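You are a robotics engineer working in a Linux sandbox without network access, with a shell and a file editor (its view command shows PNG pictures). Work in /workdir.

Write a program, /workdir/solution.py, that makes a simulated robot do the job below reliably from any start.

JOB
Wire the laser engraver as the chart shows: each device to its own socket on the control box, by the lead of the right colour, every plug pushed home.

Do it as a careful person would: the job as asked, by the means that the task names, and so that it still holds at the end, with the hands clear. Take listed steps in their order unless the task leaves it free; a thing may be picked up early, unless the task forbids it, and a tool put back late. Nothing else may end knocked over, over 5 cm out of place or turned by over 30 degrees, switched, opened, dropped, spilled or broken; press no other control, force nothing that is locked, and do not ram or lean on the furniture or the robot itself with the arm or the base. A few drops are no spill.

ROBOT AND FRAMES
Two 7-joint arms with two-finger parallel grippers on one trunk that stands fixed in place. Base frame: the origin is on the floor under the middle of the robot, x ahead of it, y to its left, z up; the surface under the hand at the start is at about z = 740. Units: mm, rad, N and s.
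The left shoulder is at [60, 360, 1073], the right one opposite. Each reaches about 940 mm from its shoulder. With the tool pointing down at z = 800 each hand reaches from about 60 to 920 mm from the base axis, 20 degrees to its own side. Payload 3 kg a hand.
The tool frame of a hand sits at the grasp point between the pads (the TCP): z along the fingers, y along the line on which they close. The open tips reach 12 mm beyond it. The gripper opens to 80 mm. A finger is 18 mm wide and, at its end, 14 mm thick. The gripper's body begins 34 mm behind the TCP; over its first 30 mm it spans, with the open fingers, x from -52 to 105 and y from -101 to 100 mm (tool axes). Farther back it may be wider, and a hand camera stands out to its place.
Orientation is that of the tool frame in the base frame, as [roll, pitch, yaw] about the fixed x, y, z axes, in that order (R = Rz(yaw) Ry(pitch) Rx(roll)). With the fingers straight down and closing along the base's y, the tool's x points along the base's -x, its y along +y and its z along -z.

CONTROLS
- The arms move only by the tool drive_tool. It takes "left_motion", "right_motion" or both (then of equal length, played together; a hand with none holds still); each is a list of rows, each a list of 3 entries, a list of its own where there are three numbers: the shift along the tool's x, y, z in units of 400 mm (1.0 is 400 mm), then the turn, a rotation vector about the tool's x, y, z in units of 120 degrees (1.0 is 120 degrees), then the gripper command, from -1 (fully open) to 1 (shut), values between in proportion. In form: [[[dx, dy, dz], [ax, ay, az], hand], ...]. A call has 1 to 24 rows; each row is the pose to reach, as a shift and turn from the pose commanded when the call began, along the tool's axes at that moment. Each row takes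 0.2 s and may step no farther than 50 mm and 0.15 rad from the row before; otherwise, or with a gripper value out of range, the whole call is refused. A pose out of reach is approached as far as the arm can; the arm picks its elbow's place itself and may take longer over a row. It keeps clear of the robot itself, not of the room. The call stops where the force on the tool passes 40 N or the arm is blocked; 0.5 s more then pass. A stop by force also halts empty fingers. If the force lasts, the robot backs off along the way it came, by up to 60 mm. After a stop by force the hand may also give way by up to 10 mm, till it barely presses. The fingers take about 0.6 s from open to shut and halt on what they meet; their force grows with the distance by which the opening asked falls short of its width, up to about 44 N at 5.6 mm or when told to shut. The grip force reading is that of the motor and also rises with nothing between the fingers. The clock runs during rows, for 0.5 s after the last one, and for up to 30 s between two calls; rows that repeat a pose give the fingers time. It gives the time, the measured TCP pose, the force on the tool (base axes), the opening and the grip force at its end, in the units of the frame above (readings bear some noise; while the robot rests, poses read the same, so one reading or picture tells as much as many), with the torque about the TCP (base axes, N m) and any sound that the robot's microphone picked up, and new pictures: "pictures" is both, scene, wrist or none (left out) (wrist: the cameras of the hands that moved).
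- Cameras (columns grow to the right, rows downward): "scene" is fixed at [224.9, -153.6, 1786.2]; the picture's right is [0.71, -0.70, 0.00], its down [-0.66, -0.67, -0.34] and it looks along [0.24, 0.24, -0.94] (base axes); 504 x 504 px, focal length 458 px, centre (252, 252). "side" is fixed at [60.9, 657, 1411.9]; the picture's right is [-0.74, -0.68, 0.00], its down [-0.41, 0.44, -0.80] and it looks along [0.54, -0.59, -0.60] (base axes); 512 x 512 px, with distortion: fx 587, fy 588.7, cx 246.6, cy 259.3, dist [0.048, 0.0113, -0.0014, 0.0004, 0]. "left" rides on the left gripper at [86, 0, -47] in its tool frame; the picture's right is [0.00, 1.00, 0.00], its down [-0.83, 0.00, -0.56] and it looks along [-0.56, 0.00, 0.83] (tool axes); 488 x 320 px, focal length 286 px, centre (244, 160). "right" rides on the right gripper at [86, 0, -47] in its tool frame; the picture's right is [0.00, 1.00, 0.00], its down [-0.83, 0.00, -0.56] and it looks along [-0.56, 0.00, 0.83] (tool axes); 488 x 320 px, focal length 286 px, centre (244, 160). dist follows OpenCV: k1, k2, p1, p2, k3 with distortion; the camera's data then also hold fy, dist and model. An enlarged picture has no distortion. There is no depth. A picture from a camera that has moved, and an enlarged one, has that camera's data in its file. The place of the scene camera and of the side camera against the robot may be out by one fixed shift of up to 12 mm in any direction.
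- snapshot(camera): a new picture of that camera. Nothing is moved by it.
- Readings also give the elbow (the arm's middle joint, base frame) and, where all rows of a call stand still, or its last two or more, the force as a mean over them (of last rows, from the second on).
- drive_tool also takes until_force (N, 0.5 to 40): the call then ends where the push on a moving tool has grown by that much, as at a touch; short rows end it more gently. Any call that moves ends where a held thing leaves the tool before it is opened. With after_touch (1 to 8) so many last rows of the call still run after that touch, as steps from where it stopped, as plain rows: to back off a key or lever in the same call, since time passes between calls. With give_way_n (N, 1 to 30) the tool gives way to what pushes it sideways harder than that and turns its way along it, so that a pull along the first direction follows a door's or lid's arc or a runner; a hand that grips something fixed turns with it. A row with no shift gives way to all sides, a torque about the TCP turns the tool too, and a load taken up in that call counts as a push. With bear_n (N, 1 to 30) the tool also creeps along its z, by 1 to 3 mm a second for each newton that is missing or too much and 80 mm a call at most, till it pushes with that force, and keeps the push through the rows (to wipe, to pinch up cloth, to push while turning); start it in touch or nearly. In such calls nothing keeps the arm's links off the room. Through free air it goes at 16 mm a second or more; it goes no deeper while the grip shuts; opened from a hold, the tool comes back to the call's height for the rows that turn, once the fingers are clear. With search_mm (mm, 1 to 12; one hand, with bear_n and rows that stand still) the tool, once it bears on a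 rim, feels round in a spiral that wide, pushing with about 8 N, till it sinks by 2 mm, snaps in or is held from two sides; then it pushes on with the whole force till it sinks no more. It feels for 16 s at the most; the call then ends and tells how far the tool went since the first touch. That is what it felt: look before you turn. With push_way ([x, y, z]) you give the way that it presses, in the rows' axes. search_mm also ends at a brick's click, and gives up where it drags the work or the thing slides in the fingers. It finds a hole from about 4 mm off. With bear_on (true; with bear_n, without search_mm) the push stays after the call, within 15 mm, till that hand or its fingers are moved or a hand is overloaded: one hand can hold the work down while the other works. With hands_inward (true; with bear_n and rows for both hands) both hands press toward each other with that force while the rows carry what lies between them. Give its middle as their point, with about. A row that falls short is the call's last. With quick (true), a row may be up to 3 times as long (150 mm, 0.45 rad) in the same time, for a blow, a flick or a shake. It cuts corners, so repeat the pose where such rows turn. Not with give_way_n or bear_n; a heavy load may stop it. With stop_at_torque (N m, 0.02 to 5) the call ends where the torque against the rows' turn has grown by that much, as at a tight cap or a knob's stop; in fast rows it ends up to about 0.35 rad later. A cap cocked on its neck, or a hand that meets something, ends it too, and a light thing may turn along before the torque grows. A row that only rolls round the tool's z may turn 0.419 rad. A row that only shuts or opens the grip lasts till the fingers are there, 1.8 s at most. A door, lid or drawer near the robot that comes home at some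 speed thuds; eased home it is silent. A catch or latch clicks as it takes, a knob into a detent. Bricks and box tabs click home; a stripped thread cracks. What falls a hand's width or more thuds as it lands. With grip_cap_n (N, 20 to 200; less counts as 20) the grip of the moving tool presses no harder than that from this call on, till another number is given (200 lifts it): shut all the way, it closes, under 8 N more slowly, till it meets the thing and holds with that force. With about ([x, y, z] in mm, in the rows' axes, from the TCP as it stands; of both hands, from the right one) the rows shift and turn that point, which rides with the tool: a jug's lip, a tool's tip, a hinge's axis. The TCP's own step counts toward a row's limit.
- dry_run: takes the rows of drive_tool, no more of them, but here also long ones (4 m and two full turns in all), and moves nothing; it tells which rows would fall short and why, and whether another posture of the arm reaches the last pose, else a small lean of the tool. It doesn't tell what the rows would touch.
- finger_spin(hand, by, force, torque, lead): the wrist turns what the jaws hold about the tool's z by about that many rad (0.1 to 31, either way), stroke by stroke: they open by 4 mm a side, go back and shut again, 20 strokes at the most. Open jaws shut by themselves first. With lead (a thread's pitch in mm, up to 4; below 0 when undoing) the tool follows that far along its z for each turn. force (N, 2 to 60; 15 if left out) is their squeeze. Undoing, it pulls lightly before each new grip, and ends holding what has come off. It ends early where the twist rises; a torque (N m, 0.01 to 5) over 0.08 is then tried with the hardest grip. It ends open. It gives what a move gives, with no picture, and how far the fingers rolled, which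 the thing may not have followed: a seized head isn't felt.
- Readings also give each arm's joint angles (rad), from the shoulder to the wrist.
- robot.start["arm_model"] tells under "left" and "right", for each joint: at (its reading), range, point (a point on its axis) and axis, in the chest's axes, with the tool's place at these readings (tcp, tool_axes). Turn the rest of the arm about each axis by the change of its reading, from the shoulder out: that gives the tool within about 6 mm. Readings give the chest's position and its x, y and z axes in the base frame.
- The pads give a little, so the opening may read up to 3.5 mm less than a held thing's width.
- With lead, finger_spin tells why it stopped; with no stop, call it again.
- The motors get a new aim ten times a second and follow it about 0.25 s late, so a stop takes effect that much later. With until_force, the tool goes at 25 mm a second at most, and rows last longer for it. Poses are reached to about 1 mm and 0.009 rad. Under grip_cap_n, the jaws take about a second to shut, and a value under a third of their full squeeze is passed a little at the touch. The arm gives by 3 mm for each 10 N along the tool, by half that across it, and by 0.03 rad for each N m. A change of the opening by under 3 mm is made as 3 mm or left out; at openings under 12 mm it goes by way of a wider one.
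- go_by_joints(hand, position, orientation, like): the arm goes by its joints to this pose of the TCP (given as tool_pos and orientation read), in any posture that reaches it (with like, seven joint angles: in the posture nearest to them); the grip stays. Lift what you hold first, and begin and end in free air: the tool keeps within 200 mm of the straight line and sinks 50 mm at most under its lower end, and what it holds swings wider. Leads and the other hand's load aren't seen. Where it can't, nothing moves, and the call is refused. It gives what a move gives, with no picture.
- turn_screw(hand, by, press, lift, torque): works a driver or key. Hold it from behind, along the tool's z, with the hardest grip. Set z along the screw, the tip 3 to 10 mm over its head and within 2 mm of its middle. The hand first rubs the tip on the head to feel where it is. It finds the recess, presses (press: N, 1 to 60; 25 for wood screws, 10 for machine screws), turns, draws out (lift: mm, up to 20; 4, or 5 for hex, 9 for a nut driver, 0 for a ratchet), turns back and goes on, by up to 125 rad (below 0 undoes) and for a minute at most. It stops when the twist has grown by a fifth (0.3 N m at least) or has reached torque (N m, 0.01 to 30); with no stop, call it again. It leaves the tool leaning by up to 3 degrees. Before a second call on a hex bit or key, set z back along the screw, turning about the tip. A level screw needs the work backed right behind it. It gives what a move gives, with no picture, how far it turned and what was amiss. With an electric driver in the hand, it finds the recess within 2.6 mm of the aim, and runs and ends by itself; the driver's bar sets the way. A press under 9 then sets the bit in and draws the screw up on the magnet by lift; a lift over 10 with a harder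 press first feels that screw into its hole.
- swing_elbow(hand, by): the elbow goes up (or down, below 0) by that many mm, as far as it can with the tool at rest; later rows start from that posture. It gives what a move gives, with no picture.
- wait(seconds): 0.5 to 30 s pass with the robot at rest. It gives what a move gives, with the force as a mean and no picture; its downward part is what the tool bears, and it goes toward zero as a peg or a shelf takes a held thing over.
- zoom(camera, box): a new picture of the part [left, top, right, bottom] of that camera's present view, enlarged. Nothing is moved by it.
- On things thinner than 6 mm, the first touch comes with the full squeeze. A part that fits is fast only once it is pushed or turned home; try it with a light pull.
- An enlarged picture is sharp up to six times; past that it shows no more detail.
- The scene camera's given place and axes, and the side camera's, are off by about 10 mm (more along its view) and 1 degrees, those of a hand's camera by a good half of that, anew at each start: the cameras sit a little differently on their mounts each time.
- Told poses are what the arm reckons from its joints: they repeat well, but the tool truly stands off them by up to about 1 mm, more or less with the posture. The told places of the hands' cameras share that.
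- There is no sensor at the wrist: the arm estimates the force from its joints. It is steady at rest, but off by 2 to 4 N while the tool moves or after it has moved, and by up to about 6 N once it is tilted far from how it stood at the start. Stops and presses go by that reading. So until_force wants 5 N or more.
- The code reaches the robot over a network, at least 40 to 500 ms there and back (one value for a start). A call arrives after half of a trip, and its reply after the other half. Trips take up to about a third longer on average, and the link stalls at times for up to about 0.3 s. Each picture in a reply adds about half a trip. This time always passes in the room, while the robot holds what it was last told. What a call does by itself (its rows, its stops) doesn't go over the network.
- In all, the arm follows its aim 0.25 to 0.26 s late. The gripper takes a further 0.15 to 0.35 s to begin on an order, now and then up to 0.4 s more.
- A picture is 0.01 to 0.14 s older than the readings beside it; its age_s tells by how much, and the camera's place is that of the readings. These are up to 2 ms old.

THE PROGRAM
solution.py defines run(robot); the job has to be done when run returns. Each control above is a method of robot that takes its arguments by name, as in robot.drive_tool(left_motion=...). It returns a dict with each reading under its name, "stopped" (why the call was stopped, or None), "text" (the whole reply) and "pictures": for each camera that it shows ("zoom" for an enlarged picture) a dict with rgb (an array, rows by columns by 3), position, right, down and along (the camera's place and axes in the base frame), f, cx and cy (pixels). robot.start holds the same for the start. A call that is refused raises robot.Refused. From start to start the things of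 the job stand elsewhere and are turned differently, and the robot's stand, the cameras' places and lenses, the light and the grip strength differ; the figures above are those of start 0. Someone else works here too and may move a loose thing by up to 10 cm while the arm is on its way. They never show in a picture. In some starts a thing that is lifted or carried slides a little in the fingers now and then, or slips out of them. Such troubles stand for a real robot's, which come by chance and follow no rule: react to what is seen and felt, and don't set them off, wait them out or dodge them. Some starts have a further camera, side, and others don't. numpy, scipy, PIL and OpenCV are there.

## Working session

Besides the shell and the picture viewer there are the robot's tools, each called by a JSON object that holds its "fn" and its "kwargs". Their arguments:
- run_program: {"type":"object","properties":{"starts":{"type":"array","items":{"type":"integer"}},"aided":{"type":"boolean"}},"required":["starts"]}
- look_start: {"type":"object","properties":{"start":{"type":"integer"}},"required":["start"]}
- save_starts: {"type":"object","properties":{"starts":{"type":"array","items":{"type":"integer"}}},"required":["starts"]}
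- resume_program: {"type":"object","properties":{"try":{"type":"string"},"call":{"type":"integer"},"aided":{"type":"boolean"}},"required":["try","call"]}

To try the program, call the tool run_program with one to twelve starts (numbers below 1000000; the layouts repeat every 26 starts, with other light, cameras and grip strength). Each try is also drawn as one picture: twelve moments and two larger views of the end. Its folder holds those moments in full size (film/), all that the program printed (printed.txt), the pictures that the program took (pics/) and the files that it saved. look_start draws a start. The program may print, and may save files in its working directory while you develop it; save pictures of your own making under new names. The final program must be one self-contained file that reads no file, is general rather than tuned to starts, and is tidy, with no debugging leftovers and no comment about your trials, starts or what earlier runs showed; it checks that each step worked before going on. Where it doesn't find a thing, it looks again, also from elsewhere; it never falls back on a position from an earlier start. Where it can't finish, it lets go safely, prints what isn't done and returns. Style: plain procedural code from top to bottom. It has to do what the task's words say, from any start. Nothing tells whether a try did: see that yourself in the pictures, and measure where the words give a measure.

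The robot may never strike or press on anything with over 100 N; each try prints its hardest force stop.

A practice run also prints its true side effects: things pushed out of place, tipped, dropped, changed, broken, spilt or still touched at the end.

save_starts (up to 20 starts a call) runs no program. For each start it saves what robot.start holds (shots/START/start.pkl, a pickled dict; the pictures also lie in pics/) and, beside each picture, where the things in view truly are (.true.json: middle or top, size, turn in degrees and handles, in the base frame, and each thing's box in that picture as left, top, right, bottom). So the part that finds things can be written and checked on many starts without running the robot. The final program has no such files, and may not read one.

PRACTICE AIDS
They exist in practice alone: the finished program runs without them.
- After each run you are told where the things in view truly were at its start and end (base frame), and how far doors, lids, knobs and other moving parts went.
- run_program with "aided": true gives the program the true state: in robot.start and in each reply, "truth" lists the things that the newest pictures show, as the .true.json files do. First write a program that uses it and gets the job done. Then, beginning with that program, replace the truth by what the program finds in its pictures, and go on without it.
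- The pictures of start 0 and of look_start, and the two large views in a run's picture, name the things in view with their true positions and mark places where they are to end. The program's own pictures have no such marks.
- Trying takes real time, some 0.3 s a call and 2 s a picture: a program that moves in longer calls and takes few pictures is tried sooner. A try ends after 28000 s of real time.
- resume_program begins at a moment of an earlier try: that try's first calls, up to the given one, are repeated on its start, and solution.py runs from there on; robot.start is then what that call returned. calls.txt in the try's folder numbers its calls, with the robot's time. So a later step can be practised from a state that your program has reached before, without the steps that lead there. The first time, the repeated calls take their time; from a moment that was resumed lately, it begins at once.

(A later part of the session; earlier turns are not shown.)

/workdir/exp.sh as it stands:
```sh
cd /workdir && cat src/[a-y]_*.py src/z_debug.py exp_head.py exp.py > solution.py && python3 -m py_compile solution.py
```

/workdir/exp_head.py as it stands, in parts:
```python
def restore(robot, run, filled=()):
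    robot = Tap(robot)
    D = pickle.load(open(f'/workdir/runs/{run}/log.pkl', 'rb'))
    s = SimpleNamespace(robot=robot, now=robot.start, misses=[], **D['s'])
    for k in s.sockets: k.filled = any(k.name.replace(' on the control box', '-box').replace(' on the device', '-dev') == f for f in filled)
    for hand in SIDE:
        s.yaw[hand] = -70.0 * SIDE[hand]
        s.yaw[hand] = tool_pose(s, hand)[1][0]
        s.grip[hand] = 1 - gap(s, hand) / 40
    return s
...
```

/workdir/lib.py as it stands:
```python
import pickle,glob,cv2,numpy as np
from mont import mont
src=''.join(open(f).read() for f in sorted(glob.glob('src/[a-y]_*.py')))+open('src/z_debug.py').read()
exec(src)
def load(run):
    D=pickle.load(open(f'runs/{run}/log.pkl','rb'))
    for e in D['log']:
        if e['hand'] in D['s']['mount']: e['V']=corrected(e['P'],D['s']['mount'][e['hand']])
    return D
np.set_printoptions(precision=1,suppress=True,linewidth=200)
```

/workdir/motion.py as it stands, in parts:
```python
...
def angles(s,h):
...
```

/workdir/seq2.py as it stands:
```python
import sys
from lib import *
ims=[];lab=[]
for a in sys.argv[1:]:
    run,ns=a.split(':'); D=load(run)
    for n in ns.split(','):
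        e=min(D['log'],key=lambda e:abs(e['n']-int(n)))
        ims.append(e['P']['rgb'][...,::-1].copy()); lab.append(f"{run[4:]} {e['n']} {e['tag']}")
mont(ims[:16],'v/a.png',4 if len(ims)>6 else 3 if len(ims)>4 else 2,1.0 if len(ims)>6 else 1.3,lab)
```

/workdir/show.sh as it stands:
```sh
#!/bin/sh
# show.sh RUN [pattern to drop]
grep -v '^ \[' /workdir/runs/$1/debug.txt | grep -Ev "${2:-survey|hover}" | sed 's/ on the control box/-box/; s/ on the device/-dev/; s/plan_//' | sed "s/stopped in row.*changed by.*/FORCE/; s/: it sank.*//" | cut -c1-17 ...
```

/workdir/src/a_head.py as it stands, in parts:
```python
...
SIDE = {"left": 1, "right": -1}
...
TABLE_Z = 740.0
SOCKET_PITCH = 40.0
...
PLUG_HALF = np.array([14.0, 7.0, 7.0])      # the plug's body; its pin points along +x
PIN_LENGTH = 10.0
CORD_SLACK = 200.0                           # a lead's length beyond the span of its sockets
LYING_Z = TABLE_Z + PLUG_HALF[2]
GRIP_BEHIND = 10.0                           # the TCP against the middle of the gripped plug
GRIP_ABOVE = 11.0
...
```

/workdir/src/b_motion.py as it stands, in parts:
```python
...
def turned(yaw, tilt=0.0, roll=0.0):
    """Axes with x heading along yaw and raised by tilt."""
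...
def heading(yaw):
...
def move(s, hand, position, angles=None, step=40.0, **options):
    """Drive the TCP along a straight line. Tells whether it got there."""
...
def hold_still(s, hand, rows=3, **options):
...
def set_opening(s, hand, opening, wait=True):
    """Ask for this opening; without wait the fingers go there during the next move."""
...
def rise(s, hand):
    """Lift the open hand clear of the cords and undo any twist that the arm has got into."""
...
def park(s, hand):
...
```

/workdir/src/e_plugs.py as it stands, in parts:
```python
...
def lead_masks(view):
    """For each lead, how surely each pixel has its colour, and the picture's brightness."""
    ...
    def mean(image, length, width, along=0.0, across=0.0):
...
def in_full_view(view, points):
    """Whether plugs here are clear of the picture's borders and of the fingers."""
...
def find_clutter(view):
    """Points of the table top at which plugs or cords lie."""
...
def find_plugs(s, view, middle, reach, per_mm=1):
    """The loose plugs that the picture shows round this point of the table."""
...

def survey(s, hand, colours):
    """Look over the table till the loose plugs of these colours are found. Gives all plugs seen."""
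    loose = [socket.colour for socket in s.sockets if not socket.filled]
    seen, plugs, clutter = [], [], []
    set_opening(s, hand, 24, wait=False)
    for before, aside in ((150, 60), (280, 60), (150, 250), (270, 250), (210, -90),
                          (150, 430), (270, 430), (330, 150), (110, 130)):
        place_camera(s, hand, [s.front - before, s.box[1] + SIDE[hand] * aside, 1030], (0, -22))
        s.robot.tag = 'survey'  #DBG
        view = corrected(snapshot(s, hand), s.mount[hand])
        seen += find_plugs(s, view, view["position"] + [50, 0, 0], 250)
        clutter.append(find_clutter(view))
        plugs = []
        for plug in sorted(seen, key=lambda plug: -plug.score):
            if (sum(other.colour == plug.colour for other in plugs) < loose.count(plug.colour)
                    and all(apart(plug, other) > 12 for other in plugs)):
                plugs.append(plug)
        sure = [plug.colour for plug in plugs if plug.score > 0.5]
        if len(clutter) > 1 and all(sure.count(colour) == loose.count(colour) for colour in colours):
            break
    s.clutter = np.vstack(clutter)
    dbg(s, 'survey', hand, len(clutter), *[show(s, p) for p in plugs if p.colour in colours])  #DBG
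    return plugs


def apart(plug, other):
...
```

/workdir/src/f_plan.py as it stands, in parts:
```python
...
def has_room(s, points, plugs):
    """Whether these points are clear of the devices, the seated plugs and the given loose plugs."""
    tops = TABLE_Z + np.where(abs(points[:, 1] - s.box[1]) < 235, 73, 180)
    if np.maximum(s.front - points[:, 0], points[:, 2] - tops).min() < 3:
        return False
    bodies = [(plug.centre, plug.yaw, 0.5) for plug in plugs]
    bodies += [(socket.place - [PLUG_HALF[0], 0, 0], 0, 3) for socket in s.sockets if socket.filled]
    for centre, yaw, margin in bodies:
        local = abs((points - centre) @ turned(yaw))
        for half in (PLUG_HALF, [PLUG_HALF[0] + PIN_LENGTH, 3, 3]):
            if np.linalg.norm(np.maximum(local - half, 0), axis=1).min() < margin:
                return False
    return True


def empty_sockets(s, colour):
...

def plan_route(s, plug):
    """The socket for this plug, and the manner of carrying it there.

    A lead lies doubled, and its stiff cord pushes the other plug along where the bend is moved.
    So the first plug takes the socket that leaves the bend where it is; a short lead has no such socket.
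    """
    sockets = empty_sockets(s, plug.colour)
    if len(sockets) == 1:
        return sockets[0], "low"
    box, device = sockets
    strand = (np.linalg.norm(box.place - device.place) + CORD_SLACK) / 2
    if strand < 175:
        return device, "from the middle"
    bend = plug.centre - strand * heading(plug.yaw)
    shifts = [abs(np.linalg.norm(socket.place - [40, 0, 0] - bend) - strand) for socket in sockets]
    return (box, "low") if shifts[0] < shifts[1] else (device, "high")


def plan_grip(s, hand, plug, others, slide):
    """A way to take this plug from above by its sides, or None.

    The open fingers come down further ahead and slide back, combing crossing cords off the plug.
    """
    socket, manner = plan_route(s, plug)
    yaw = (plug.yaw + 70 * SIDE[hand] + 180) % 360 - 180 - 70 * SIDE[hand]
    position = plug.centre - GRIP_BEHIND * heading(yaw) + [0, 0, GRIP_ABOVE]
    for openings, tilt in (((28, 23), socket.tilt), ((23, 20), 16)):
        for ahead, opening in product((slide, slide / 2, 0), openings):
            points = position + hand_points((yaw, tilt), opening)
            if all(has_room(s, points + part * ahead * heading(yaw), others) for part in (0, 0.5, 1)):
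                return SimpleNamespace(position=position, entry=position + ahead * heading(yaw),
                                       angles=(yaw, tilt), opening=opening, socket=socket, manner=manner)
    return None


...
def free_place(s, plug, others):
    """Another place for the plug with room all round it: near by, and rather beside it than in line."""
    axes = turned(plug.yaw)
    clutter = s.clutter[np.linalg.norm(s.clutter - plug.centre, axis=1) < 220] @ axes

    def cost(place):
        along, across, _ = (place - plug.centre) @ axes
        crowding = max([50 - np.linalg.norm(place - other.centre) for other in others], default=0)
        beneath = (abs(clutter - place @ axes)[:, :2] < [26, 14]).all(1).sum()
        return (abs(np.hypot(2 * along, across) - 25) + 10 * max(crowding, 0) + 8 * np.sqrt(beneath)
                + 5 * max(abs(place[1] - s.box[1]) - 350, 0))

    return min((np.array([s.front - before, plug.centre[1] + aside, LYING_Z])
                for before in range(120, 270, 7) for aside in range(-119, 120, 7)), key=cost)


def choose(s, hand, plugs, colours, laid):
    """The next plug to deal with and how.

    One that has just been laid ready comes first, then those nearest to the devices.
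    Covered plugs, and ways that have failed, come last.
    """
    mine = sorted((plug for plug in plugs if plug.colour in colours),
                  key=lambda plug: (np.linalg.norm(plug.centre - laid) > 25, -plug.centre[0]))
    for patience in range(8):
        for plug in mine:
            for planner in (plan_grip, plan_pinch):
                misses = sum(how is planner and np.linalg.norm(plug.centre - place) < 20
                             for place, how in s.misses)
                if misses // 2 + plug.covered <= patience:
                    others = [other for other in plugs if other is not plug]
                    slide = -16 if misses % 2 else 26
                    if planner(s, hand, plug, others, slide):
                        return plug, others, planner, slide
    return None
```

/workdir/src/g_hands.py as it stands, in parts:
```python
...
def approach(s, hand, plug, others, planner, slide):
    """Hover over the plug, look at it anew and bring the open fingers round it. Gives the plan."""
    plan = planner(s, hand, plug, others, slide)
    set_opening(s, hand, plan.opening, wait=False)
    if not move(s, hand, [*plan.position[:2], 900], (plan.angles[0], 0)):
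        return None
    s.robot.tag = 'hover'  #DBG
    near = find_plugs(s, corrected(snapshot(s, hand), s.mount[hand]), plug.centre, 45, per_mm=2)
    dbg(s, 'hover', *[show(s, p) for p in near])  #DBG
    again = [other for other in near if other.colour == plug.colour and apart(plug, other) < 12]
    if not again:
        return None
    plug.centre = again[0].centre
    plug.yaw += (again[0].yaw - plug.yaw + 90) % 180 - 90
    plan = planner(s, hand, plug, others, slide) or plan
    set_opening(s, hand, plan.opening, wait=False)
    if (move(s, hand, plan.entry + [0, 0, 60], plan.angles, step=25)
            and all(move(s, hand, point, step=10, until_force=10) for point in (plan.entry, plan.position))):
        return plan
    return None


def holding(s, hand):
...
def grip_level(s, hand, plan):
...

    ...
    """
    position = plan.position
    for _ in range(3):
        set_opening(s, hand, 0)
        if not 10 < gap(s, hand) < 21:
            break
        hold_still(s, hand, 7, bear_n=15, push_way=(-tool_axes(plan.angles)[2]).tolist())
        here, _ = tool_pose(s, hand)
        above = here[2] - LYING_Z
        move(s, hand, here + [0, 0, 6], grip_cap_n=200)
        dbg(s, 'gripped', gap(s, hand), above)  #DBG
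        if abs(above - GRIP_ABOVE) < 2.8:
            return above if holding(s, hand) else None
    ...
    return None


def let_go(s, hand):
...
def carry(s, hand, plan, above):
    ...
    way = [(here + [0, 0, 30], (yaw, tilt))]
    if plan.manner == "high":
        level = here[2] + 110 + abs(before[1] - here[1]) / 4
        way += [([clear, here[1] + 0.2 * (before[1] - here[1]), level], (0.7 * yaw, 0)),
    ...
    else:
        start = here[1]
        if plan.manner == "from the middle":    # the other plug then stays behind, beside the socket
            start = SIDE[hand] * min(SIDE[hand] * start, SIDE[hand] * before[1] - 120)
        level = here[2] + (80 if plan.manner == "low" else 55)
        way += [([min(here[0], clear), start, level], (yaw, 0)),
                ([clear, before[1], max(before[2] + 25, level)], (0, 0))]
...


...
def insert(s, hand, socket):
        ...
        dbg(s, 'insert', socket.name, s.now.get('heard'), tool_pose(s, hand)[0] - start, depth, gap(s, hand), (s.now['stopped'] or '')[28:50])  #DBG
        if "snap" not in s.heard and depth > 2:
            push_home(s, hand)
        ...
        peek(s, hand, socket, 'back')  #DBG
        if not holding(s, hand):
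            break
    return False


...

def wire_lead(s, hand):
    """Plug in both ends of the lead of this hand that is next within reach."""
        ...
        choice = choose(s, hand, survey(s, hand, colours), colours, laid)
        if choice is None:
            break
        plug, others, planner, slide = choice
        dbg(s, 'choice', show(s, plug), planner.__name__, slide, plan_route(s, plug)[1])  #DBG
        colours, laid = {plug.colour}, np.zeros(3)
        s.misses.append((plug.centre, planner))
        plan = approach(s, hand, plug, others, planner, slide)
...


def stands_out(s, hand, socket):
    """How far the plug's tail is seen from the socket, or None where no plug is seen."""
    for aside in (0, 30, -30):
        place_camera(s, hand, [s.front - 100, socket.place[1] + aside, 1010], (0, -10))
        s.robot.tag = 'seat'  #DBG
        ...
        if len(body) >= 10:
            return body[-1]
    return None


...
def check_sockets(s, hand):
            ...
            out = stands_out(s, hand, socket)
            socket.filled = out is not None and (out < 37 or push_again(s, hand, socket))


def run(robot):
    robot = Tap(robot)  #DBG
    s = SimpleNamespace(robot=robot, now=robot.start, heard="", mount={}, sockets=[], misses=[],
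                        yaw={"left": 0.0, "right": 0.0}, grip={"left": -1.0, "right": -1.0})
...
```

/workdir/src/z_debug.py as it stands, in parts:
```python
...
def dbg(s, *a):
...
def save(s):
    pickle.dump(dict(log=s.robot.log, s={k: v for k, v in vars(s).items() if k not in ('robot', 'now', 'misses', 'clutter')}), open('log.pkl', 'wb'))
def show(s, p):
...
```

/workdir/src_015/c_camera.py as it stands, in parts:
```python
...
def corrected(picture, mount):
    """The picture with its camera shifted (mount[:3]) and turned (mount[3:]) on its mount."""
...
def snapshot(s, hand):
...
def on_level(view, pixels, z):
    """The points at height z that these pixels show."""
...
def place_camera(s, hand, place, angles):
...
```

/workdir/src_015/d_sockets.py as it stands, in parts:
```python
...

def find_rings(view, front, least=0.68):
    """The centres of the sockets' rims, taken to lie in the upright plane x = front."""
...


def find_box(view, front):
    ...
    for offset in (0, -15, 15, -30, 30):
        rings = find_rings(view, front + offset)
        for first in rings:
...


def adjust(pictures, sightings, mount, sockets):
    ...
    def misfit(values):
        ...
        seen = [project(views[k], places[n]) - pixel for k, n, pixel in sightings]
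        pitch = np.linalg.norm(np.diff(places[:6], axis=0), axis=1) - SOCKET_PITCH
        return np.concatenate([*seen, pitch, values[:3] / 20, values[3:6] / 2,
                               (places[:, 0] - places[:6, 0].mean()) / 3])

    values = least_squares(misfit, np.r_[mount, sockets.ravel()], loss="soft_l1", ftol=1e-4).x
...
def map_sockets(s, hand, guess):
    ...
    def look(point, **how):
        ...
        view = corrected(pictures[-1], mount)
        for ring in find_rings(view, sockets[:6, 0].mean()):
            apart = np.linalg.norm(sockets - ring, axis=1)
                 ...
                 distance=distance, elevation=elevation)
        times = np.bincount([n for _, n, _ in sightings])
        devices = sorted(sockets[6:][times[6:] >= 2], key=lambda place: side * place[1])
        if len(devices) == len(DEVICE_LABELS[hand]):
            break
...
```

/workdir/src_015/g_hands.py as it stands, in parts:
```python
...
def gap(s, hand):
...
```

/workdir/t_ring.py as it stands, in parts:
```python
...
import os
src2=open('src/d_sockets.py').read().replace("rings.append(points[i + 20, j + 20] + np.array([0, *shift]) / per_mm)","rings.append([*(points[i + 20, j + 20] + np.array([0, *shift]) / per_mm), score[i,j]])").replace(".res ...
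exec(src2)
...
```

```bash
cd /workdir && python3 seq2.py 020_start9:58,60,220,222,224,238,280,317,567,569,584,586 && ./show.sh 020_start9 'seat' | sed -n '/#236/,/#320/p;/#567/,/#590/p' | cut -c1-170
```

```text
[471 #236] survey left 9 green(300,38,-90d,0.75) green(257,40,-90d,0.73) blue(123,85,-60d,0.70) blue(86,108,-60d,0.54)
[471 #236] choice blue(86,108,-60d,0.54) pinch 26 from the middle
[475 #238] hover blue(122,86,-60d,0.36)
[512 #257] survey left 9 blue(122,85,-60d,0.71) blue(86,108,-60d,0.53)
[512 #257] choice blue(86,108,-60d,0.53) pinch -16 from the middle
[517 #259] hover blue(122,85,-60d,0.37)
[554 #278] survey left 9 blue(122,85,-60d,0.71) blue(86,108,120d,0.55)
[554 #278] choice blue(122,85,-60d,0.71) grip 26 from the middle
[558 #280] hover blue(121,84,-55d,0.68) blue(80,109,100d,0.21,cov)
[570 #286] MISS left [588.4  53.4 763.9] [-55.    8.3  -0.2] [ 0.1 -0.4 -6. ] [ 0.  -0.3  0.3] None [-0.18, 0.86, 0.66, 1.96, -0.93, 0.5, 0.14]
[570 #286] gripped 12.90 10.90
[570 #287]    peek grip [-120.7  -98.2  -33.3] in hand [  8.9   0.5 -10.9] tilt 90
[584 #293]    peek before [-32.7   0.8  -0.3] in hand [  8.9   0.4 -11.2] tilt 90
[590 #294] insert AIR-dev snap [18.6  0.4  0.4] 7.00 12.90 
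[628 #315] survey left 9 blue(80,109,100d,0.52)
[628 #315] choice blue(80,109,100d,0.52) pinch 26 low
[631 #317] hover
[666 #336] survey left 9 blue(79,109,100d,0.50)
[666 #336] choice blue(79,109,100d,0.50) pinch -16 low
[669 #338] hover
[704 #357] survey left 9 blue(80,109,110d,0.51)
[704 #357] choice blue(80,109,110d,0.51) pinch 26 low
[708 #359] hover
[742 #378] survey left 9 blue(79,109,100d,0.52)
[742 #378] choice blue(79,109,100d,0.52) pinch -16 low
[746 #380] hover
[757 #386] survey right 2 white(172,-97,80d,0.79) white(213,-91,70d,0.67) yellow(164,6,60d,0.66) yellow(200,27,60d,0.65)
[757 #386] choice yellow(164,6,60d,0.66) grip 26 high
[762 #388] hover yellow(163,7,60d,0.70) yellow(199,27,80d,0.35)
[774 #394] MISS right [546.4 -41.1 764.8] [60.   8.5  0. ] [-0.3 -0.1 -5.9] [-0.1 -0.2  0.2] None [0.34, 0.64, 0.21, 2.14, -0.18, 0.25, -0.38]
[774 #394] gripped 12.90 11.80
[774 #395]    peek grip [-163.4  452.2  -83. ] in hand [  9.6  -0.1 -11.9] tilt 90
[807 #401]    peek before [-32.4   0.2  -0. ] in hand [  9.9   0.1 -12.4] tilt 92
[812 #402] insert X-dev snap [19.4  0.2 -0.1] 6.80 12.90 )
[826 #409] survey right 2 yellow(220,1,80d,0.67)
[826 #409] choice yellow(220,1,80d,0.67) grip 26 low
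[831 #411] hover green(258,46,-90d,0.58) yellow(221,1,80d,0.70)
[843 #417] MISS right [492.3 -48.5 763.4] [80.   8.  -0.1] [-0.8 -0.5 -5.8] [0. 0. 0.] None [0.3, 0.57, 0.26, 2.3, -0.18, 0.2, -0.7]
[843 #417] gripped 12.90 10.40
[843 #418]    peek grip [-221.3   19.9  -33.2] in hand [  9.1   0.1 -10.6] tilt 90
[858 #424]    peek before [-33.3  -0.1   0.8] in hand [  8.6  -0.5 -10.1] tilt 90
[863 #425] insert X-box snap [19.7 -0.4  0. ] 7.00 12.90 )
[903 #447] survey left 9 green(300,39,-90d,0.75) green(258,40,-90d,0.75) blue(80,109,110d,0.51)
[903 #447] choice green(258,40,-90d,0.75) grip 26 high
[908 #449] hover green(258,40,-90d,0.70) green(300,39,-90d,0.37)
[920 #455] MISS left [457.2  10.2 764.2] [-89.9  15.8  -0.2] [ 0.1  0.  -6.1] [ 0.2  0.2 -0.5] None [-0.26, 0.84, 0.77, 2.24, -1.11, 0.31, -0.2]
[920 #455] gripped 12.90 11.20
[920 #456]    peek grip [-257.5 -248.2  -33.5] in hand [  9.2  -0.3 -11.1] tilt 90
[946 #462]    peek before [-32.5  -1.2   0.5] in hand [ 10.2  -0.7 -10.5] tilt 97
[951 #463] insert FAN-dev snap [20.4  1.1 -0.1] 8.10 12.90 
[964 #470] survey left 2 green(276,70,-110d,0.70)
[964 #470] choice green(276,70,-110d,0.70) grip 26 low
[970 #472] hover green(277,69,-110d,0.70)
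[982 #478] MISS left [440.9  37.8 764.3] [-110.1   16.3    0.1] [ 0.  0. -6.] [0. 0. 0.] None [-0.41, 0.88, 0.86, 2.31, -1.05, 0.39, -0.66]
[982 #478] gripped 12.90 11.30
[982 #479]    peek grip [-276.9   10.8  -33.3] in hand [  8.3  -0.  -11.3] tilt 90
[999 #485]    peek before [-32.9   0.8   0.7] in hand [  8.3   0.4 -10.9] tilt 90
[1004 #486] insert FAN-box snap [19.2  0.3  0.4] 7.50 12.90 
[1022 #494] survey right 2 white(171,-97,80d,0.80) white(214,-91,70d,0.76)
[1022 #494] choice white(171,-97,80d,0.80) grip 26 high
[1026 #496] hover white(171,-97,80d,0.88) white(214,-92,90d,0.46)
[1038 #502] MISS right [ 541.3 -146.4  764. ] [80.  8. -0.] [-0.5 -0.3 -6. ] [0. 0. 0.] None [0.22, 0.55, 0.18, 2.31, 0.13, 0.22, -1.15]
[1038 #502] gripped 12.90 11.00
[1038 #503]    peek grip [-171.6  217.9  -83.2] in hand [  9.9  -0.5 -11. ] tilt 90
[1059 #509]    peek before [-32.6  -1.1  -0.2] in hand [  9.7  -0.4 -11.1] tilt 92
[1064 #510] insert LASER-dev snap [19.1  0.6  0.8] 6.80 12.90 )
[1076 #517] survey right 2 white(241,-85,110d,0.82)
[1076 #517] choice white(241,-85,110d,0.82) grip 26 low
[1081 #519] hover white(240,-85,110d,0.85)
[1093 #525] MISS right [ 477.7 -133.8  763.6] [110.1   7.8  -0.2] [-0.8 -0.5 -6. ] [ 0.  -0.1  0.5] None [0.31, 0.47, 0.17, 2.44, 0.25, 0.23, -1.7]
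[1093 #525] gripped 12.90 10.60
[1093 #526]    peek grip [-240.3  -26.1  -33.2] in hand [  8.8  -0.1 -10.6] tilt 90
[1108 #532]    peek before [-33.3  -0.1  -0.2] in hand [  9.   -0.4 -10.6] tilt 90
[1113 #533] insert LASER-box snap [20.2 -0.4  0.6] 6.70 12.90 )
[1161 #567] survey left 3 blue(76,105,-80d,0.53)
[1161 #567] survey left 3 blue(76,105,-80d,0.53)
[1161 #567] choice blue(76,105,-80d,0.53) pinch 26 low
[1161 #567] choice blue(76,105,-80d,0.53) pinch 26 low
[1164 #569] hover blue(73,105,90d,0.20,cov)
[1164 #569] hover blue(73,105,90d,0.20,cov)
[1172 #573] put down [-88.7  -7.    0. ] 29.70
[1172 #573] put down [-88.7  -7.    0. ] 29.70
[1194 #584] survey left 2 blue(152,96,-110d,0.70)
[1194 #584] survey left 2 blue(152,96,-110d,0.70)
[1194 #584] choice blue(152,96,-110d,0.70) grip 26 low
[1194 #584] choice blue(152,96,-110d,0.70) grip 26 low
[1198 #586] hover blue(153,94,-105d,0.69)
[1198 #586] hover blue(153,94,-105d,0.69)
[1210 #592] MISS left [565.2  63.9 762.5] [-104.9    8.3    0. ] [-0.5 -0.3 -6.2] [0. 0. 0.] None [-0.39, 0.98, 0.87, 1.99, -1.01, 0.66, -0.74]
[1210 #592] MISS left [565.2  63.9 762.5] [-104.9    8.3    0. ] [-0.5 -0.3 -6.2] [0. 0. 0.] None [-0.39, 0.98, 0.87, 1.99, -1.01, 0.66, -0.74]
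[1210 #592] gripped 12.90 9.50
[1210 #592] gripped 12.90 9.50
[1210 #593]    peek grip [-152.9   -4.2  -33.4] in hand [ 9.  -0.4 -9.3] tilt 90
[1210 #593]    peek grip [-152.9   -4.2  -33.4] in hand [ 9.  -0.4 -9.3] tilt 90
[1223 #599]    peek before [-32.9   0.8  -0.4] in hand [ 8.9 -0.1 -9.5] tilt 90
[1223 #599]    peek before [-32.9   0.8  -0.4] in hand [ 8.9 -0.1 -9.5] tilt 90
[1228 #600] insert AIR-box snap [19.2 -0.2  0.8] 7.10 12.90 
[1228 #600] insert AIR-box snap [19.2 -0.2  0.8] 7.10 12.90 
```

View /workdir/v/a.png

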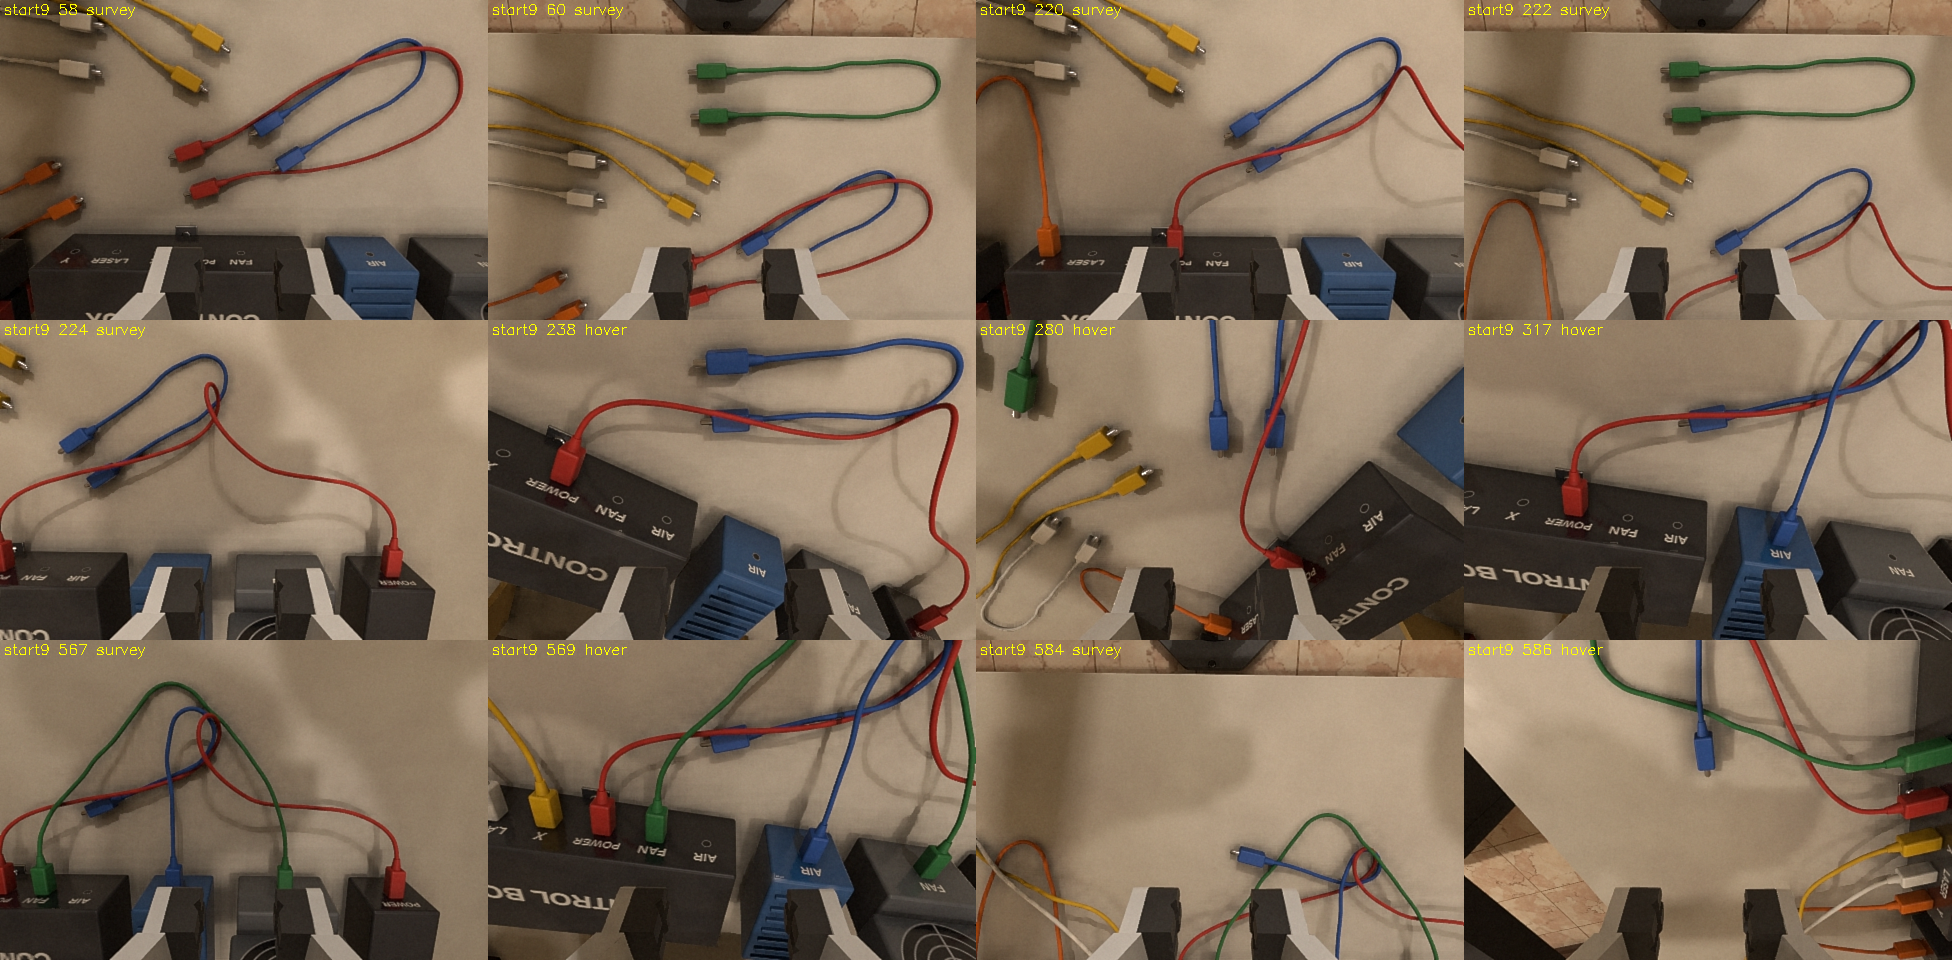

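```bash
cd /workdir && python3 seq2.py 020_start7:273,275,277,284,295,297 020_start1:422 020_start7:321,335 && ./show.sh 020_start7 'seat' | sed -n '/#275/,/#297/p' | grep -v 'MISS.*None' | cut -c1-170
```

```text
[605 #275] survey right 2 white(105,-162,-90d,0.55)
[605 #275] choice white(105,-162,-90d,0.55) grip 26 low
[610 #277] hover
[620 #282] survey right 2 white(106,-161,-90d,0.53)
[620 #282] choice white(106,-161,-90d,0.53) grip -16 low
[624 #284] hover white(103,-160,-90d,0.44)
[634 #288] no grip 3.60
[651 #295] survey right 2 white(251,-71,100d,0.53)
[651 #295] choice white(251,-71,100d,0.53) grip 26 low
[656 #297] hover white(251,-71,100d,0.55) yellow(265,-44,75d,0.59)
```

View /workdir/v/a.png

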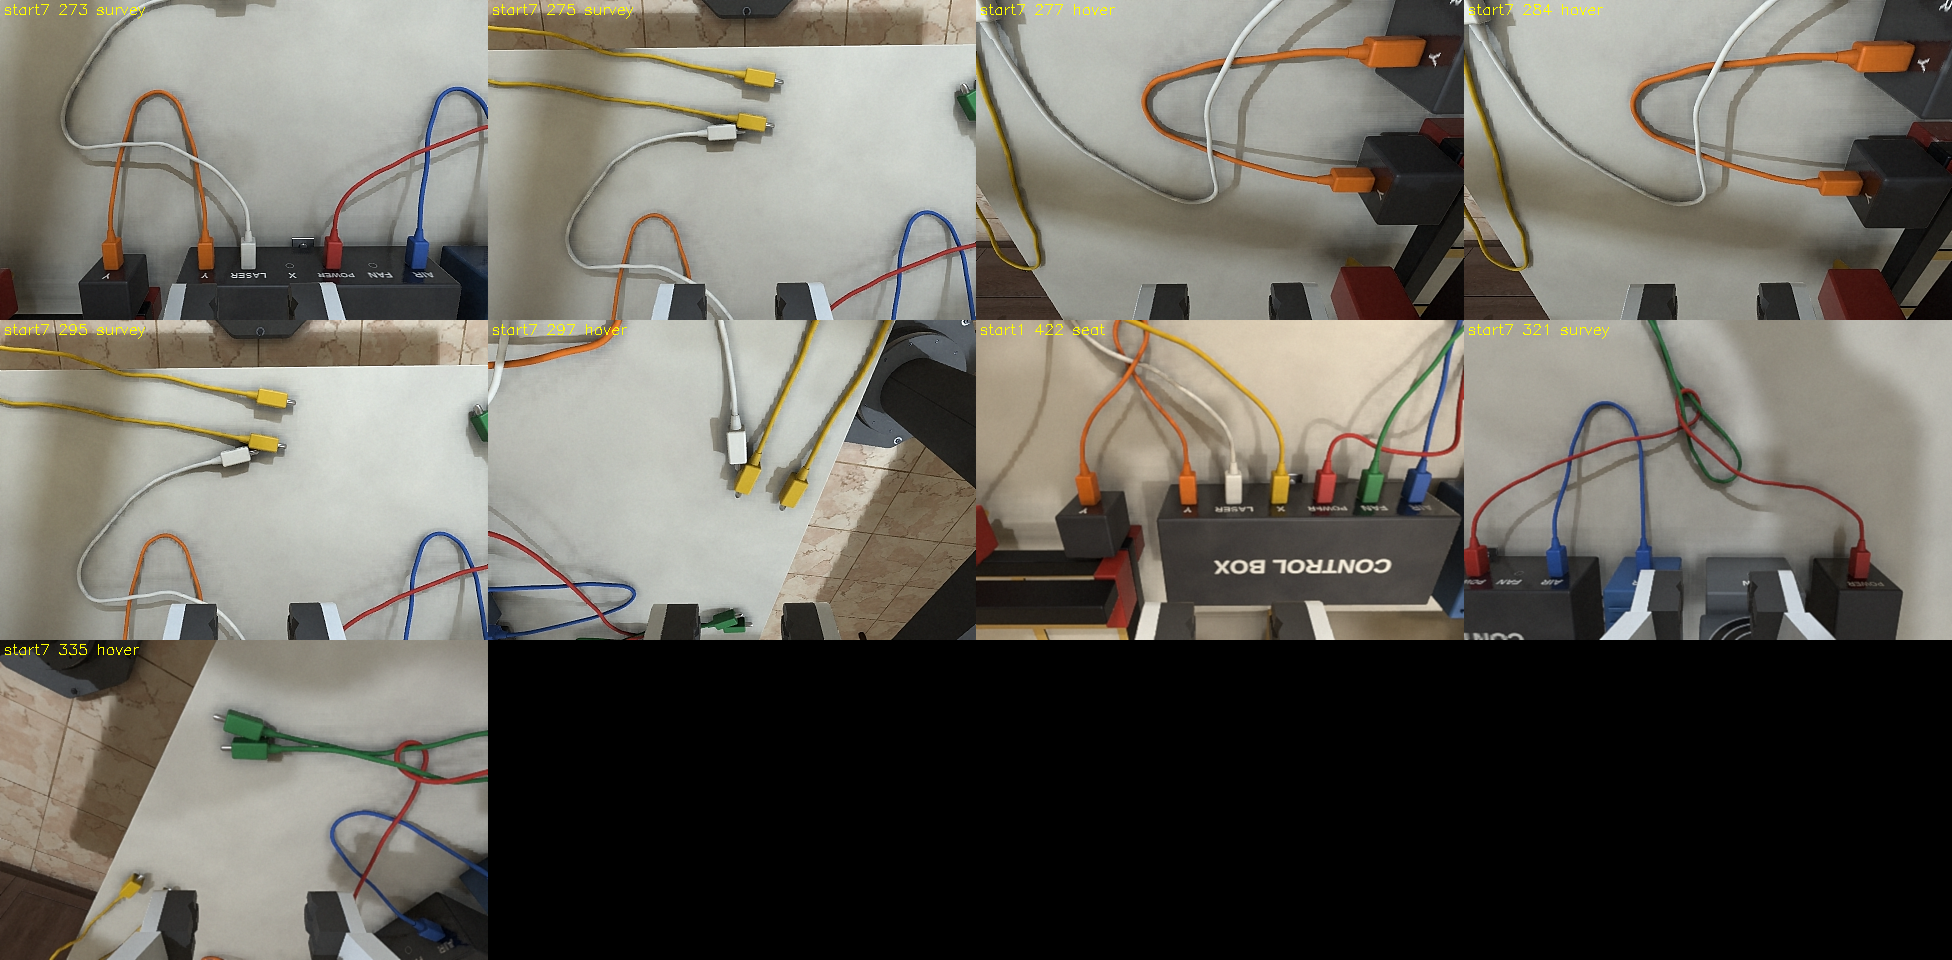

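```bash
cd /workdir && cp -r src src_020 && python3 - <<'E'
import re
def sub(f,a,b):
    t=open('src/'+f).read(); assert t.count(a)==1,(f,a,t.count(a)); open('src/'+f,'w').write(t.replace(a,b))
# rims
sub('d_sockets.py','def find_rings(view, front, least=0.68):','def find_rings(view, front, least):')
sub('d_sockets.py','rings = find_rings(view, front + offset)','rings = find_rings(view, front + offset, 0.5)')
sub('d_sockets.py','find_rings(view, sockets[:6, 0].mean())','find_rings(view, sockets[:6, 0].mean(), 0.61)')
sub('d_sockets.py','''        pitch = np.linalg.norm(np.diff(places[:6], axis=0), axis=1) - SOCKET_PITCH
        return np.concatenate([*seen, pitch, values[:3] / 20, values[3:6] / 2,
                               (places[:, 0] - places[:6, 0].mean()) / 3])
''','''        steps = np.diff(places[:6], axis=0)
        return np.concatenate([*seen, np.linalg.norm(steps, axis=1) - SOCKET_PITCH, steps[:, 2] / 2,
                               values[:3] / 20, values[3:6] / 2, (places[:, 0] - places[:6, 0].mean()) / 3])
''')
sub('d_sockets.py','''        times = np.bincount([n for _, n, _ in sightings])
        devices = sorted(sockets[6:][times[6:] >= 2], key=lambda place: side * place[1])
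''','''        times = np.bincount([n for _, n, _ in sightings])[6:]
        devices = [sockets[6 + n] for n in np.argsort(-times)[:3] if times[n] >= 2]
        devices.sort(key=lambda place: side * place[1])
''')
# survey
sub('e_plugs.py','''def survey(s, hand, colours):''','''def find_cord(s, view, colour):
    """Points of the open table top at which this lead lies."""
    masks, brightness = lead_masks(view)
    found = masks[colour] > 0.8
    if colour == "white":
        found &= brightness > cv2.blur(brightness, (15, 15)) + 0.08
    points = on_level(view, np.argwhere(found)[:, ::-1] + 0.5, TABLE_Z + 3)
    before, aside, _ = (s.box - points).T
    return points[in_full_view(view, points) & (80 < before) & (before < 315) & (abs(aside) < 480)]


def tries_at(s, plug):
    """The ways in which a plug at this place has been tried."""
    return [how for other, how in s.tries if other.colour == plug.colour and apart(plug, other) < 20]


def survey(s, hand, colours):''')
sub('e_plugs.py','seen, plugs, clutter = [], [], []','seen, plugs, s.views = [], [], []')
sub('e_plugs.py','''        seen += find_plugs(s, view, view["position"] + [50, 0, 0], 250)
        clutter.append(find_clutter(view))
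''','''        s.views.append(view)
        for plug in find_plugs(s, view, view["position"] + [50, 0, 0], 250):
            plug.score -= 0.05 * len(tries_at(s, plug))
            seen.append(plug)
''')
sub('e_plugs.py','if len(clutter) > 1 and','if len(s.views) > 1 and')
sub('e_plugs.py','''    s.clutter = np.vstack(clutter)
''','')
sub('e_plugs.py',"hand, len(clutter), *","hand, len(s.views), *")
# planning
sub('f_plan.py','''    bodies = [(plug.centre, plug.yaw, 0.5) for plug in plugs]
    bodies += [(socket.place - [PLUG_HALF[0], 0, 0], 0, 3) for socket in s.sockets if socket.filled]
    for centre, yaw, margin in bodies:
        local = abs((points - centre) @ turned(yaw))
        for half in (PLUG_HALF, [PLUG_HALF[0] + PIN_LENGTH, 3, 3]):
            if np.linalg.norm(np.maximum(local - half, 0), axis=1).min() < margin:
                return False
    return True
''','''    blocks = [(socket.place - [PLUG_HALF[0], 0, 0], 0, PLUG_HALF + 2.5) for socket in s.sockets if socket.filled]
    blocks += [(plug.centre, plug.yaw, PLUG_HALF + 0.5) for plug in plugs]
    blocks += [(plug.centre - 13 * heading(plug.yaw), plug.yaw, [37, 3.4, 3.4]) for plug in plugs]     # pin and cord
    return not any((abs((points - centre) @ turned(yaw)) < half).all(1).any() for centre, yaw, half in blocks)
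''')
t=open('src/f_plan.py').read()
a=t.index('def plan_route'); b=t.index('def plan_grip')
open('src/f_plan.py','w').write(t[:a]+t[b:])
sub('f_plan.py','''    socket, manner = plan_route(s, plug)
''','''    socket = empty_sockets(s, plug.colour)[-1]
''')
sub('f_plan.py','socket=socket, manner=manner)','socket=socket)')
sub('f_plan.py','''    clutter = s.clutter[np.linalg.norm(s.clutter - plug.centre, axis=1) < 220] @ axes
''','''    clutter = np.vstack([find_clutter(view) for view in s.views])
    clutter = clutter[np.linalg.norm(clutter - plug.centre, axis=1) < 220] @ axes
''')
sub('f_plan.py','''                misses = sum(how is planner and np.linalg.norm(plug.centre - place) < 20
                             for place, how in s.misses)
''','''                misses = tries_at(s, plug).count(planner)
''')
# hands
sub('g_hands.py','''    if not move(s, hand, [*plan.position[:2], 900], (plan.angles[0], 0)):
        return None
    s.robot.tag = 'hover'  #DBG
    near = find_plugs(s, corrected(snapshot(s, hand), s.mount[hand]), plug.centre, 45, per_mm=2)
    dbg(s, 'hover', *[show(s, p) for p in near])  #DBG
    again = [other for other in near if other.colour == plug.colour and apart(plug, other) < 12]
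    if not again:
        return None
''','''    for shift in ([0, 0, 140], [-60, 0, 170], [-20, 60, 180]):
        move(s, hand, plan.position + shift, (plan.angles[0], 0))
        s.robot.tag = 'hover'  #DBG
        near = find_plugs(s, corrected(snapshot(s, hand), s.mount[hand]), plug.centre, 45, per_mm=2)
        dbg(s, 'hover', *[show(s, p) for p in near])  #DBG
        again = [other for other in near if other.colour == plug.colour and apart(plug, other) < 12]
        if again:
            break
    else:
        return None
''')
sub('g_hands.py','''    for _ in range(3):
        set_opening(s, hand, 0)
        if not 10''','''    for _ in range(4):
        set_opening(s, hand, 0)
        if not 10''')
sub('g_hands.py','hold_still(s, hand, 7, bear_n=15,','hold_still(s, hand, 8, bear_n=24,')
sub('g_hands.py','move(s, hand, here + [0, 0, 6], grip_cap_n=200)','move(s, hand, here + [0, 0, 8], grip_cap_n=200)')
sub('g_hands.py','if abs(above - GRIP_ABOVE) < 2.8:','if abs(above - GRIP_ABOVE) < 2.4:')
sub('g_hands.py','''    if plan.manner == "high":
''','''    empty = empty_sockets(s, plan.socket.colour)
    span = np.linalg.norm(empty[0].place - empty[-1].place)
    if span > 150:      # a long lead's first plug goes high, or its stiff cord would push the other about
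''')
sub('g_hands.py','''        start = here[1]
        if plan.manner == "from the middle":    # the other plug then stays behind, beside the socket
            start = SIDE[hand] * min(SIDE[hand] * start, SIDE[hand] * before[1] - 120)
        level = here[2] + (80 if plan.manner == "low" else 55)
''','''        start, level = here[1], here[2] + 80
        if span > 0:    # a short lead's comes from the middle, which leaves the other beside the socket
            start, level = SIDE[hand] * min(SIDE[hand] * start, SIDE[hand] * before[1] - 120), level - 25
''')
sub('g_hands.py','if "snap" not in s.heard and depth > 2:','if "snap" not in s.heard and 2 < depth < 10:')
sub('g_hands.py','''        if not holding(s, hand):
            break
    return False
''','''        if depth >= 10 or not holding(s, hand):     # the plug has turned or slid in the fingers
            break
    return False
''')
sub('g_hands.py','''def wire_lead(s, hand):''','''def fetch_by_cord(s, hand, colour):
    """Bring out a plug that hangs over the edge or lies hidden: lift its cord and lay it down anew."""
    seated, empty = sorted((socket for socket in s.sockets if socket.colour == colour),
                           key=lambda socket: not socket.filled)
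    points = np.vstack([find_cord(s, view, colour) for view in s.views])
    if not seated.filled or len(points) < 20:
        return
    place = points[np.linalg.norm(points - seated.place, axis=1).argmax()]
    set_opening(s, hand, 36, wait=False)
    for step in ("hover", "descend"):
        points = points[np.linalg.norm(points - place, axis=1) < 25]
        if len(points) < 5:
            return
        place = points.mean(0)
        along = np.linalg.svd(points - place, full_matrices=False)[2][0]
        yaw = (np.degrees(np.arctan2(along[1], along[0])) + 90) % 180 - 90
        dbg(s, 'cord', step, s.front - place[0], place[1] - s.box[1], yaw, len(points))  #DBG
        if step == "hover":
            move(s, hand, place + [0, 0, 160], (yaw, 0))
            points = find_cord(s, corrected(snapshot(s, hand), s.mount[hand]), colour)
    if move(s, hand, place + [0, 0, 70], (yaw, 0), until_force=10):
        move(s, hand, place + [0, 0, 10], step=10, until_force=10)
        set_opening(s, hand, 0)
        dbg(s, 'cord held', gap(s, hand))  #DBG
        reach = np.linalg.norm(place - seated.place)
        toward = np.sign(empty.place[1] - seated.place[1])
        for share in ([-0.75, 0, 0.45], [-0.4, 0, 0.85], [-0.6, 0.6 * toward, 0.05]):
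            if not (1 < gap(s, hand) < 9 and move(s, hand, seated.place + reach * np.array(share), until_force=10)):
                break
        let_go(s, hand)
    rise(s, hand)


def wire_lead(s, hand):''')
sub('g_hands.py','''        if choice is None:
            break
''','''        if choice is None:
            for colour in colours:
                fetch_by_cord(s, hand, colour)
            break
''')
sub('g_hands.py',"planner.__name__, slide, plan_route(s, plug)[1])","planner.__name__, slide)")
sub('g_hands.py','s.misses.append((plug.centre, planner))','s.tries.append((plug, planner))')
sub('g_hands.py','sockets=[], misses=[],','sockets=[], tries=[],')
sub('g_hands.py','''    for aside in (0, 30, -30):
        place_camera(s, hand, [s.front - 100''','''    out = None
    for aside in (0, 30, -30):
        place_camera(s, hand, [s.front - 100''')
sub('g_hands.py','''            return body[-1]
    return None
''','''            out = body[-1]
            if out < HOME_OUT:
                break
    return out
''')
sub('g_hands.py','(out < 37 or','(out < HOME_OUT or')
sub('a_head.py','''CORD_SLACK = 200.0                           # a lead's length beyond the span of its sockets
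''','''HOME_OUT = 37.0                              # a plug that is home seems to stand out less than this
''')
sub('z_debug.py',"'misses', 'clutter'","'tries', 'views'")
t=open('exp_head.py').read().replace("misses=[], **D['s'])","tries=[], **D['s'])"); open('exp_head.py','w').write(t)
E
cat > exp.py <<'E'
def run(robot):
    s = restore(robot, '020_start11', 'AIR-dev AIR-box FAN-dev FAN-box POWER-dev POWER-box Y-dev Y-box LASER-dev LASER-box'.split()); hand = 'right'
    set_opening(s, hand, 28); rise(s, hand)
    wire_lead(s, hand)
    park(s, hand); save(s)
E
sh exp.sh
```

```text
(no output)
```

{"fn": "resume_program", "kwargs": {"try": "020_start11", "call": 441, "aided": true}}

```text
start 11: the program ran to its end; ended at 1323 s after 215 calls; force stops 8, the hardest at 40 N; side effects: none; picture: runs/022_start11/film.png
truly, at the start (base frame, mm): blue lead middle [608.0, 405.0, 744.0]; blue plug middle [671.0, 327.0, 747.0], turned 59.0 degrees; blue plug middle [634.0, 314.0, 748.0], turned -61.0 degrees; green lead middle [442.0, 374.0, 743.0]; green plug middle [453.0, 246.0, 747.0], turned -131.0 degrees; green plug middle [411.0, 250.0, 747.0], turned -131.0 degrees; red lead middle [575.0, 307.0, 743.0]; red plug middle [626.0, 158.0, 747.0], turned -12.0 degrees; red plug middle [587.0, 145.0, 747.0], turned -55.0 degrees; yellow lead middle [459.0, -177.0, 743.0]; yellow plug middle [474.0, -10.0, 747.0], turned 102.0 degrees; yellow plug middle [395.0, -6.0, 748.0], turned -73.0 degrees; white lead middle [454.0, -42.0, 744.0]; white plug middle [529.0, 58.0, 747.0], turned -73.0 degrees; white plug middle [480.0, 98.0, 747.0], turned -39.0 degrees; orange lead middle [576.0, -99.0, 743.0]
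truly, at the end (base frame, mm): blue lead middle [608.0, 304.0, 760.0]; blue plug middle [701.0, 345.0, 780.0], turned 158.0 degrees; blue plug middle [700.0, 260.0, 780.0], turned 61.0 degrees; green lead middle [590.0, 340.0, 761.0]; green plug middle [701.0, 450.0, 780.0], turned 46.0 degrees; green plug middle [700.0, 220.0, 781.0], turned -16.0 degrees; red lead middle [604.0, 366.0, 762.0]; red plug middle [700.0, 181.0, 780.0], turned -174.0 degrees; red plug middle [700.0, 555.0, 781.0], turned -52.0 degrees; yellow lead middle [493.0, 42.0, 747.0]; yellow plug middle [577.0, 221.0, 751.0], turned -147.0 degrees; yellow plug middle [482.0, 118.0, 750.0], turned -96.0 degrees; white lead middle [592.0, -34.0, 773.0]; white plug middle [700.0, -155.0, 830.0], turned -46.0 degrees; white plug middle [701.0, 100.0, 780.0], turned -58.0 degrees; orange lead middle [608.0, 12.0, 761.0]
```

```bash
cd /workdir && ./show.sh $(ls runs | tail -1) 'MISS.*None' | cut -c1-170
```

```text
[973 #7] survey right 2 yellow(92,-14,0d,0.73) yellow(213,-66,160d,0.67)
[973 #7] choice yellow(92,-14,0d,0.73) grip 26
[974 #9] hover yellow(91,-15,5d,0.63)
[985 #15] gripped 14.10 6.30
[993 #20] gripped 13.30 6.40
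[1001 #25] gripped 12.90 13.60
[1009 #30] gripped 13.30 6.30
[1013 #32] no grip 28.10
[1026 #39] survey right 2 yellow(217,-61,-10d,0.70) yellow(93,-16,0d,0.63)
[1026 #39] choice yellow(93,-16,0d,0.63) grip -16
[1028 #41] hover yellow(92,-16,5d,0.67)
[1038 #47] gripped 13.30 6.30
[1046 #52] gripped 12.90 8.80
[1046 #53]    peek grip [-97.1 430.9 -82.8] in hand [ 5.8  0.1 -8.8] tilt 90
[1048 #54] carry failed 12.90 [-0.5, -0.3, -1.6]
[1048 #54] put down [-27.7  28.    0. ] 12.90
[1067 #65] survey right 2 yellow(227,-51,0d,0.73) yellow(123,11,10d,0.65)
[1067 #65] choice yellow(123,11,10d,0.65) grip 26
[1069 #67] hover yellow(121,10,15d,0.65)
[1080 #73] gripped 13.30 6.20
[1088 #78] gripped 13.30 6.20
[1096 #83] gripped 12.90 14.40
[1105 #88] gripped 13.30 6.10
[1108 #90] no grip 28.10
[1122 #97] survey right 2 yellow(229,-49,0d,0.73) yellow(122,11,10d,0.59)
[1122 #97] choice yellow(122,11,10d,0.59) grip -16
[1124 #99] hover yellow(120,10,20d,0.68)
[1135 #105] gripped 13.30 6.40
[1143 #110] gripped 13.30 6.10
[1152 #115] gripped 12.90 9.80
[1152 #116]    peek grip [-121.1  455.9  -82.8] in hand [ 9.9 -0.1 -9.8] tilt 90
[1154 #117] carry failed 12.90 [0.4, -0.8, -2.1]
[1154 #117] put down [-6.6 28.   0. ] 12.90
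[1172 #128] survey right 2 yellow(229,-49,0d,0.73) yellow(126,38,20d,0.62)
[1172 #128] choice yellow(126,38,20d,0.62) grip 26
[1174 #130] hover yellow(124,37,25d,0.69)
[1185 #136] gripped 13.30 6.40
[1195 #141] gripped 12.90 9.10
[1195 #142]    peek grip [-126.1  483.9  -82.8] in hand [ 7.1  0.2 -9. ] tilt 90
[1197 #143] carry failed 12.90 [-0.1, -1.0, -2.0]
[1197 #143] put down [-10.1  28.    0. ] 12.90
[1215 #154] survey right 2 yellow(231,-43,0d,0.68) yellow(136,65,20d,0.64)
[1215 #154] choice yellow(136,65,20d,0.64) grip 26
[1217 #156] hover yellow(135,64,30d,0.69)
[1229 #162] gripped 13.30 6.20
[1237 #167] gripped 13.30 6.20
[1245 #172] gripped 12.90 15.40
[1253 #177] gripped 13.30 6.40
[1255 #179] no grip 28.10
[1268 #186] survey right 2 yellow(232,-43,0d,0.69) yellow(142,62,30d,0.55)
[1268 #186] choice yellow(142,62,30d,0.55) grip -16
[1271 #188] hover yellow(140,61,30d,0.68)
[1282 #194] gripped 13.30 6.40
[1289 #199] gripped 13.30 6.30
[1298 #204] gripped 12.90 14.90
[1306 #209] gripped 13.30 6.20
[1309 #211] no grip 28.10
```

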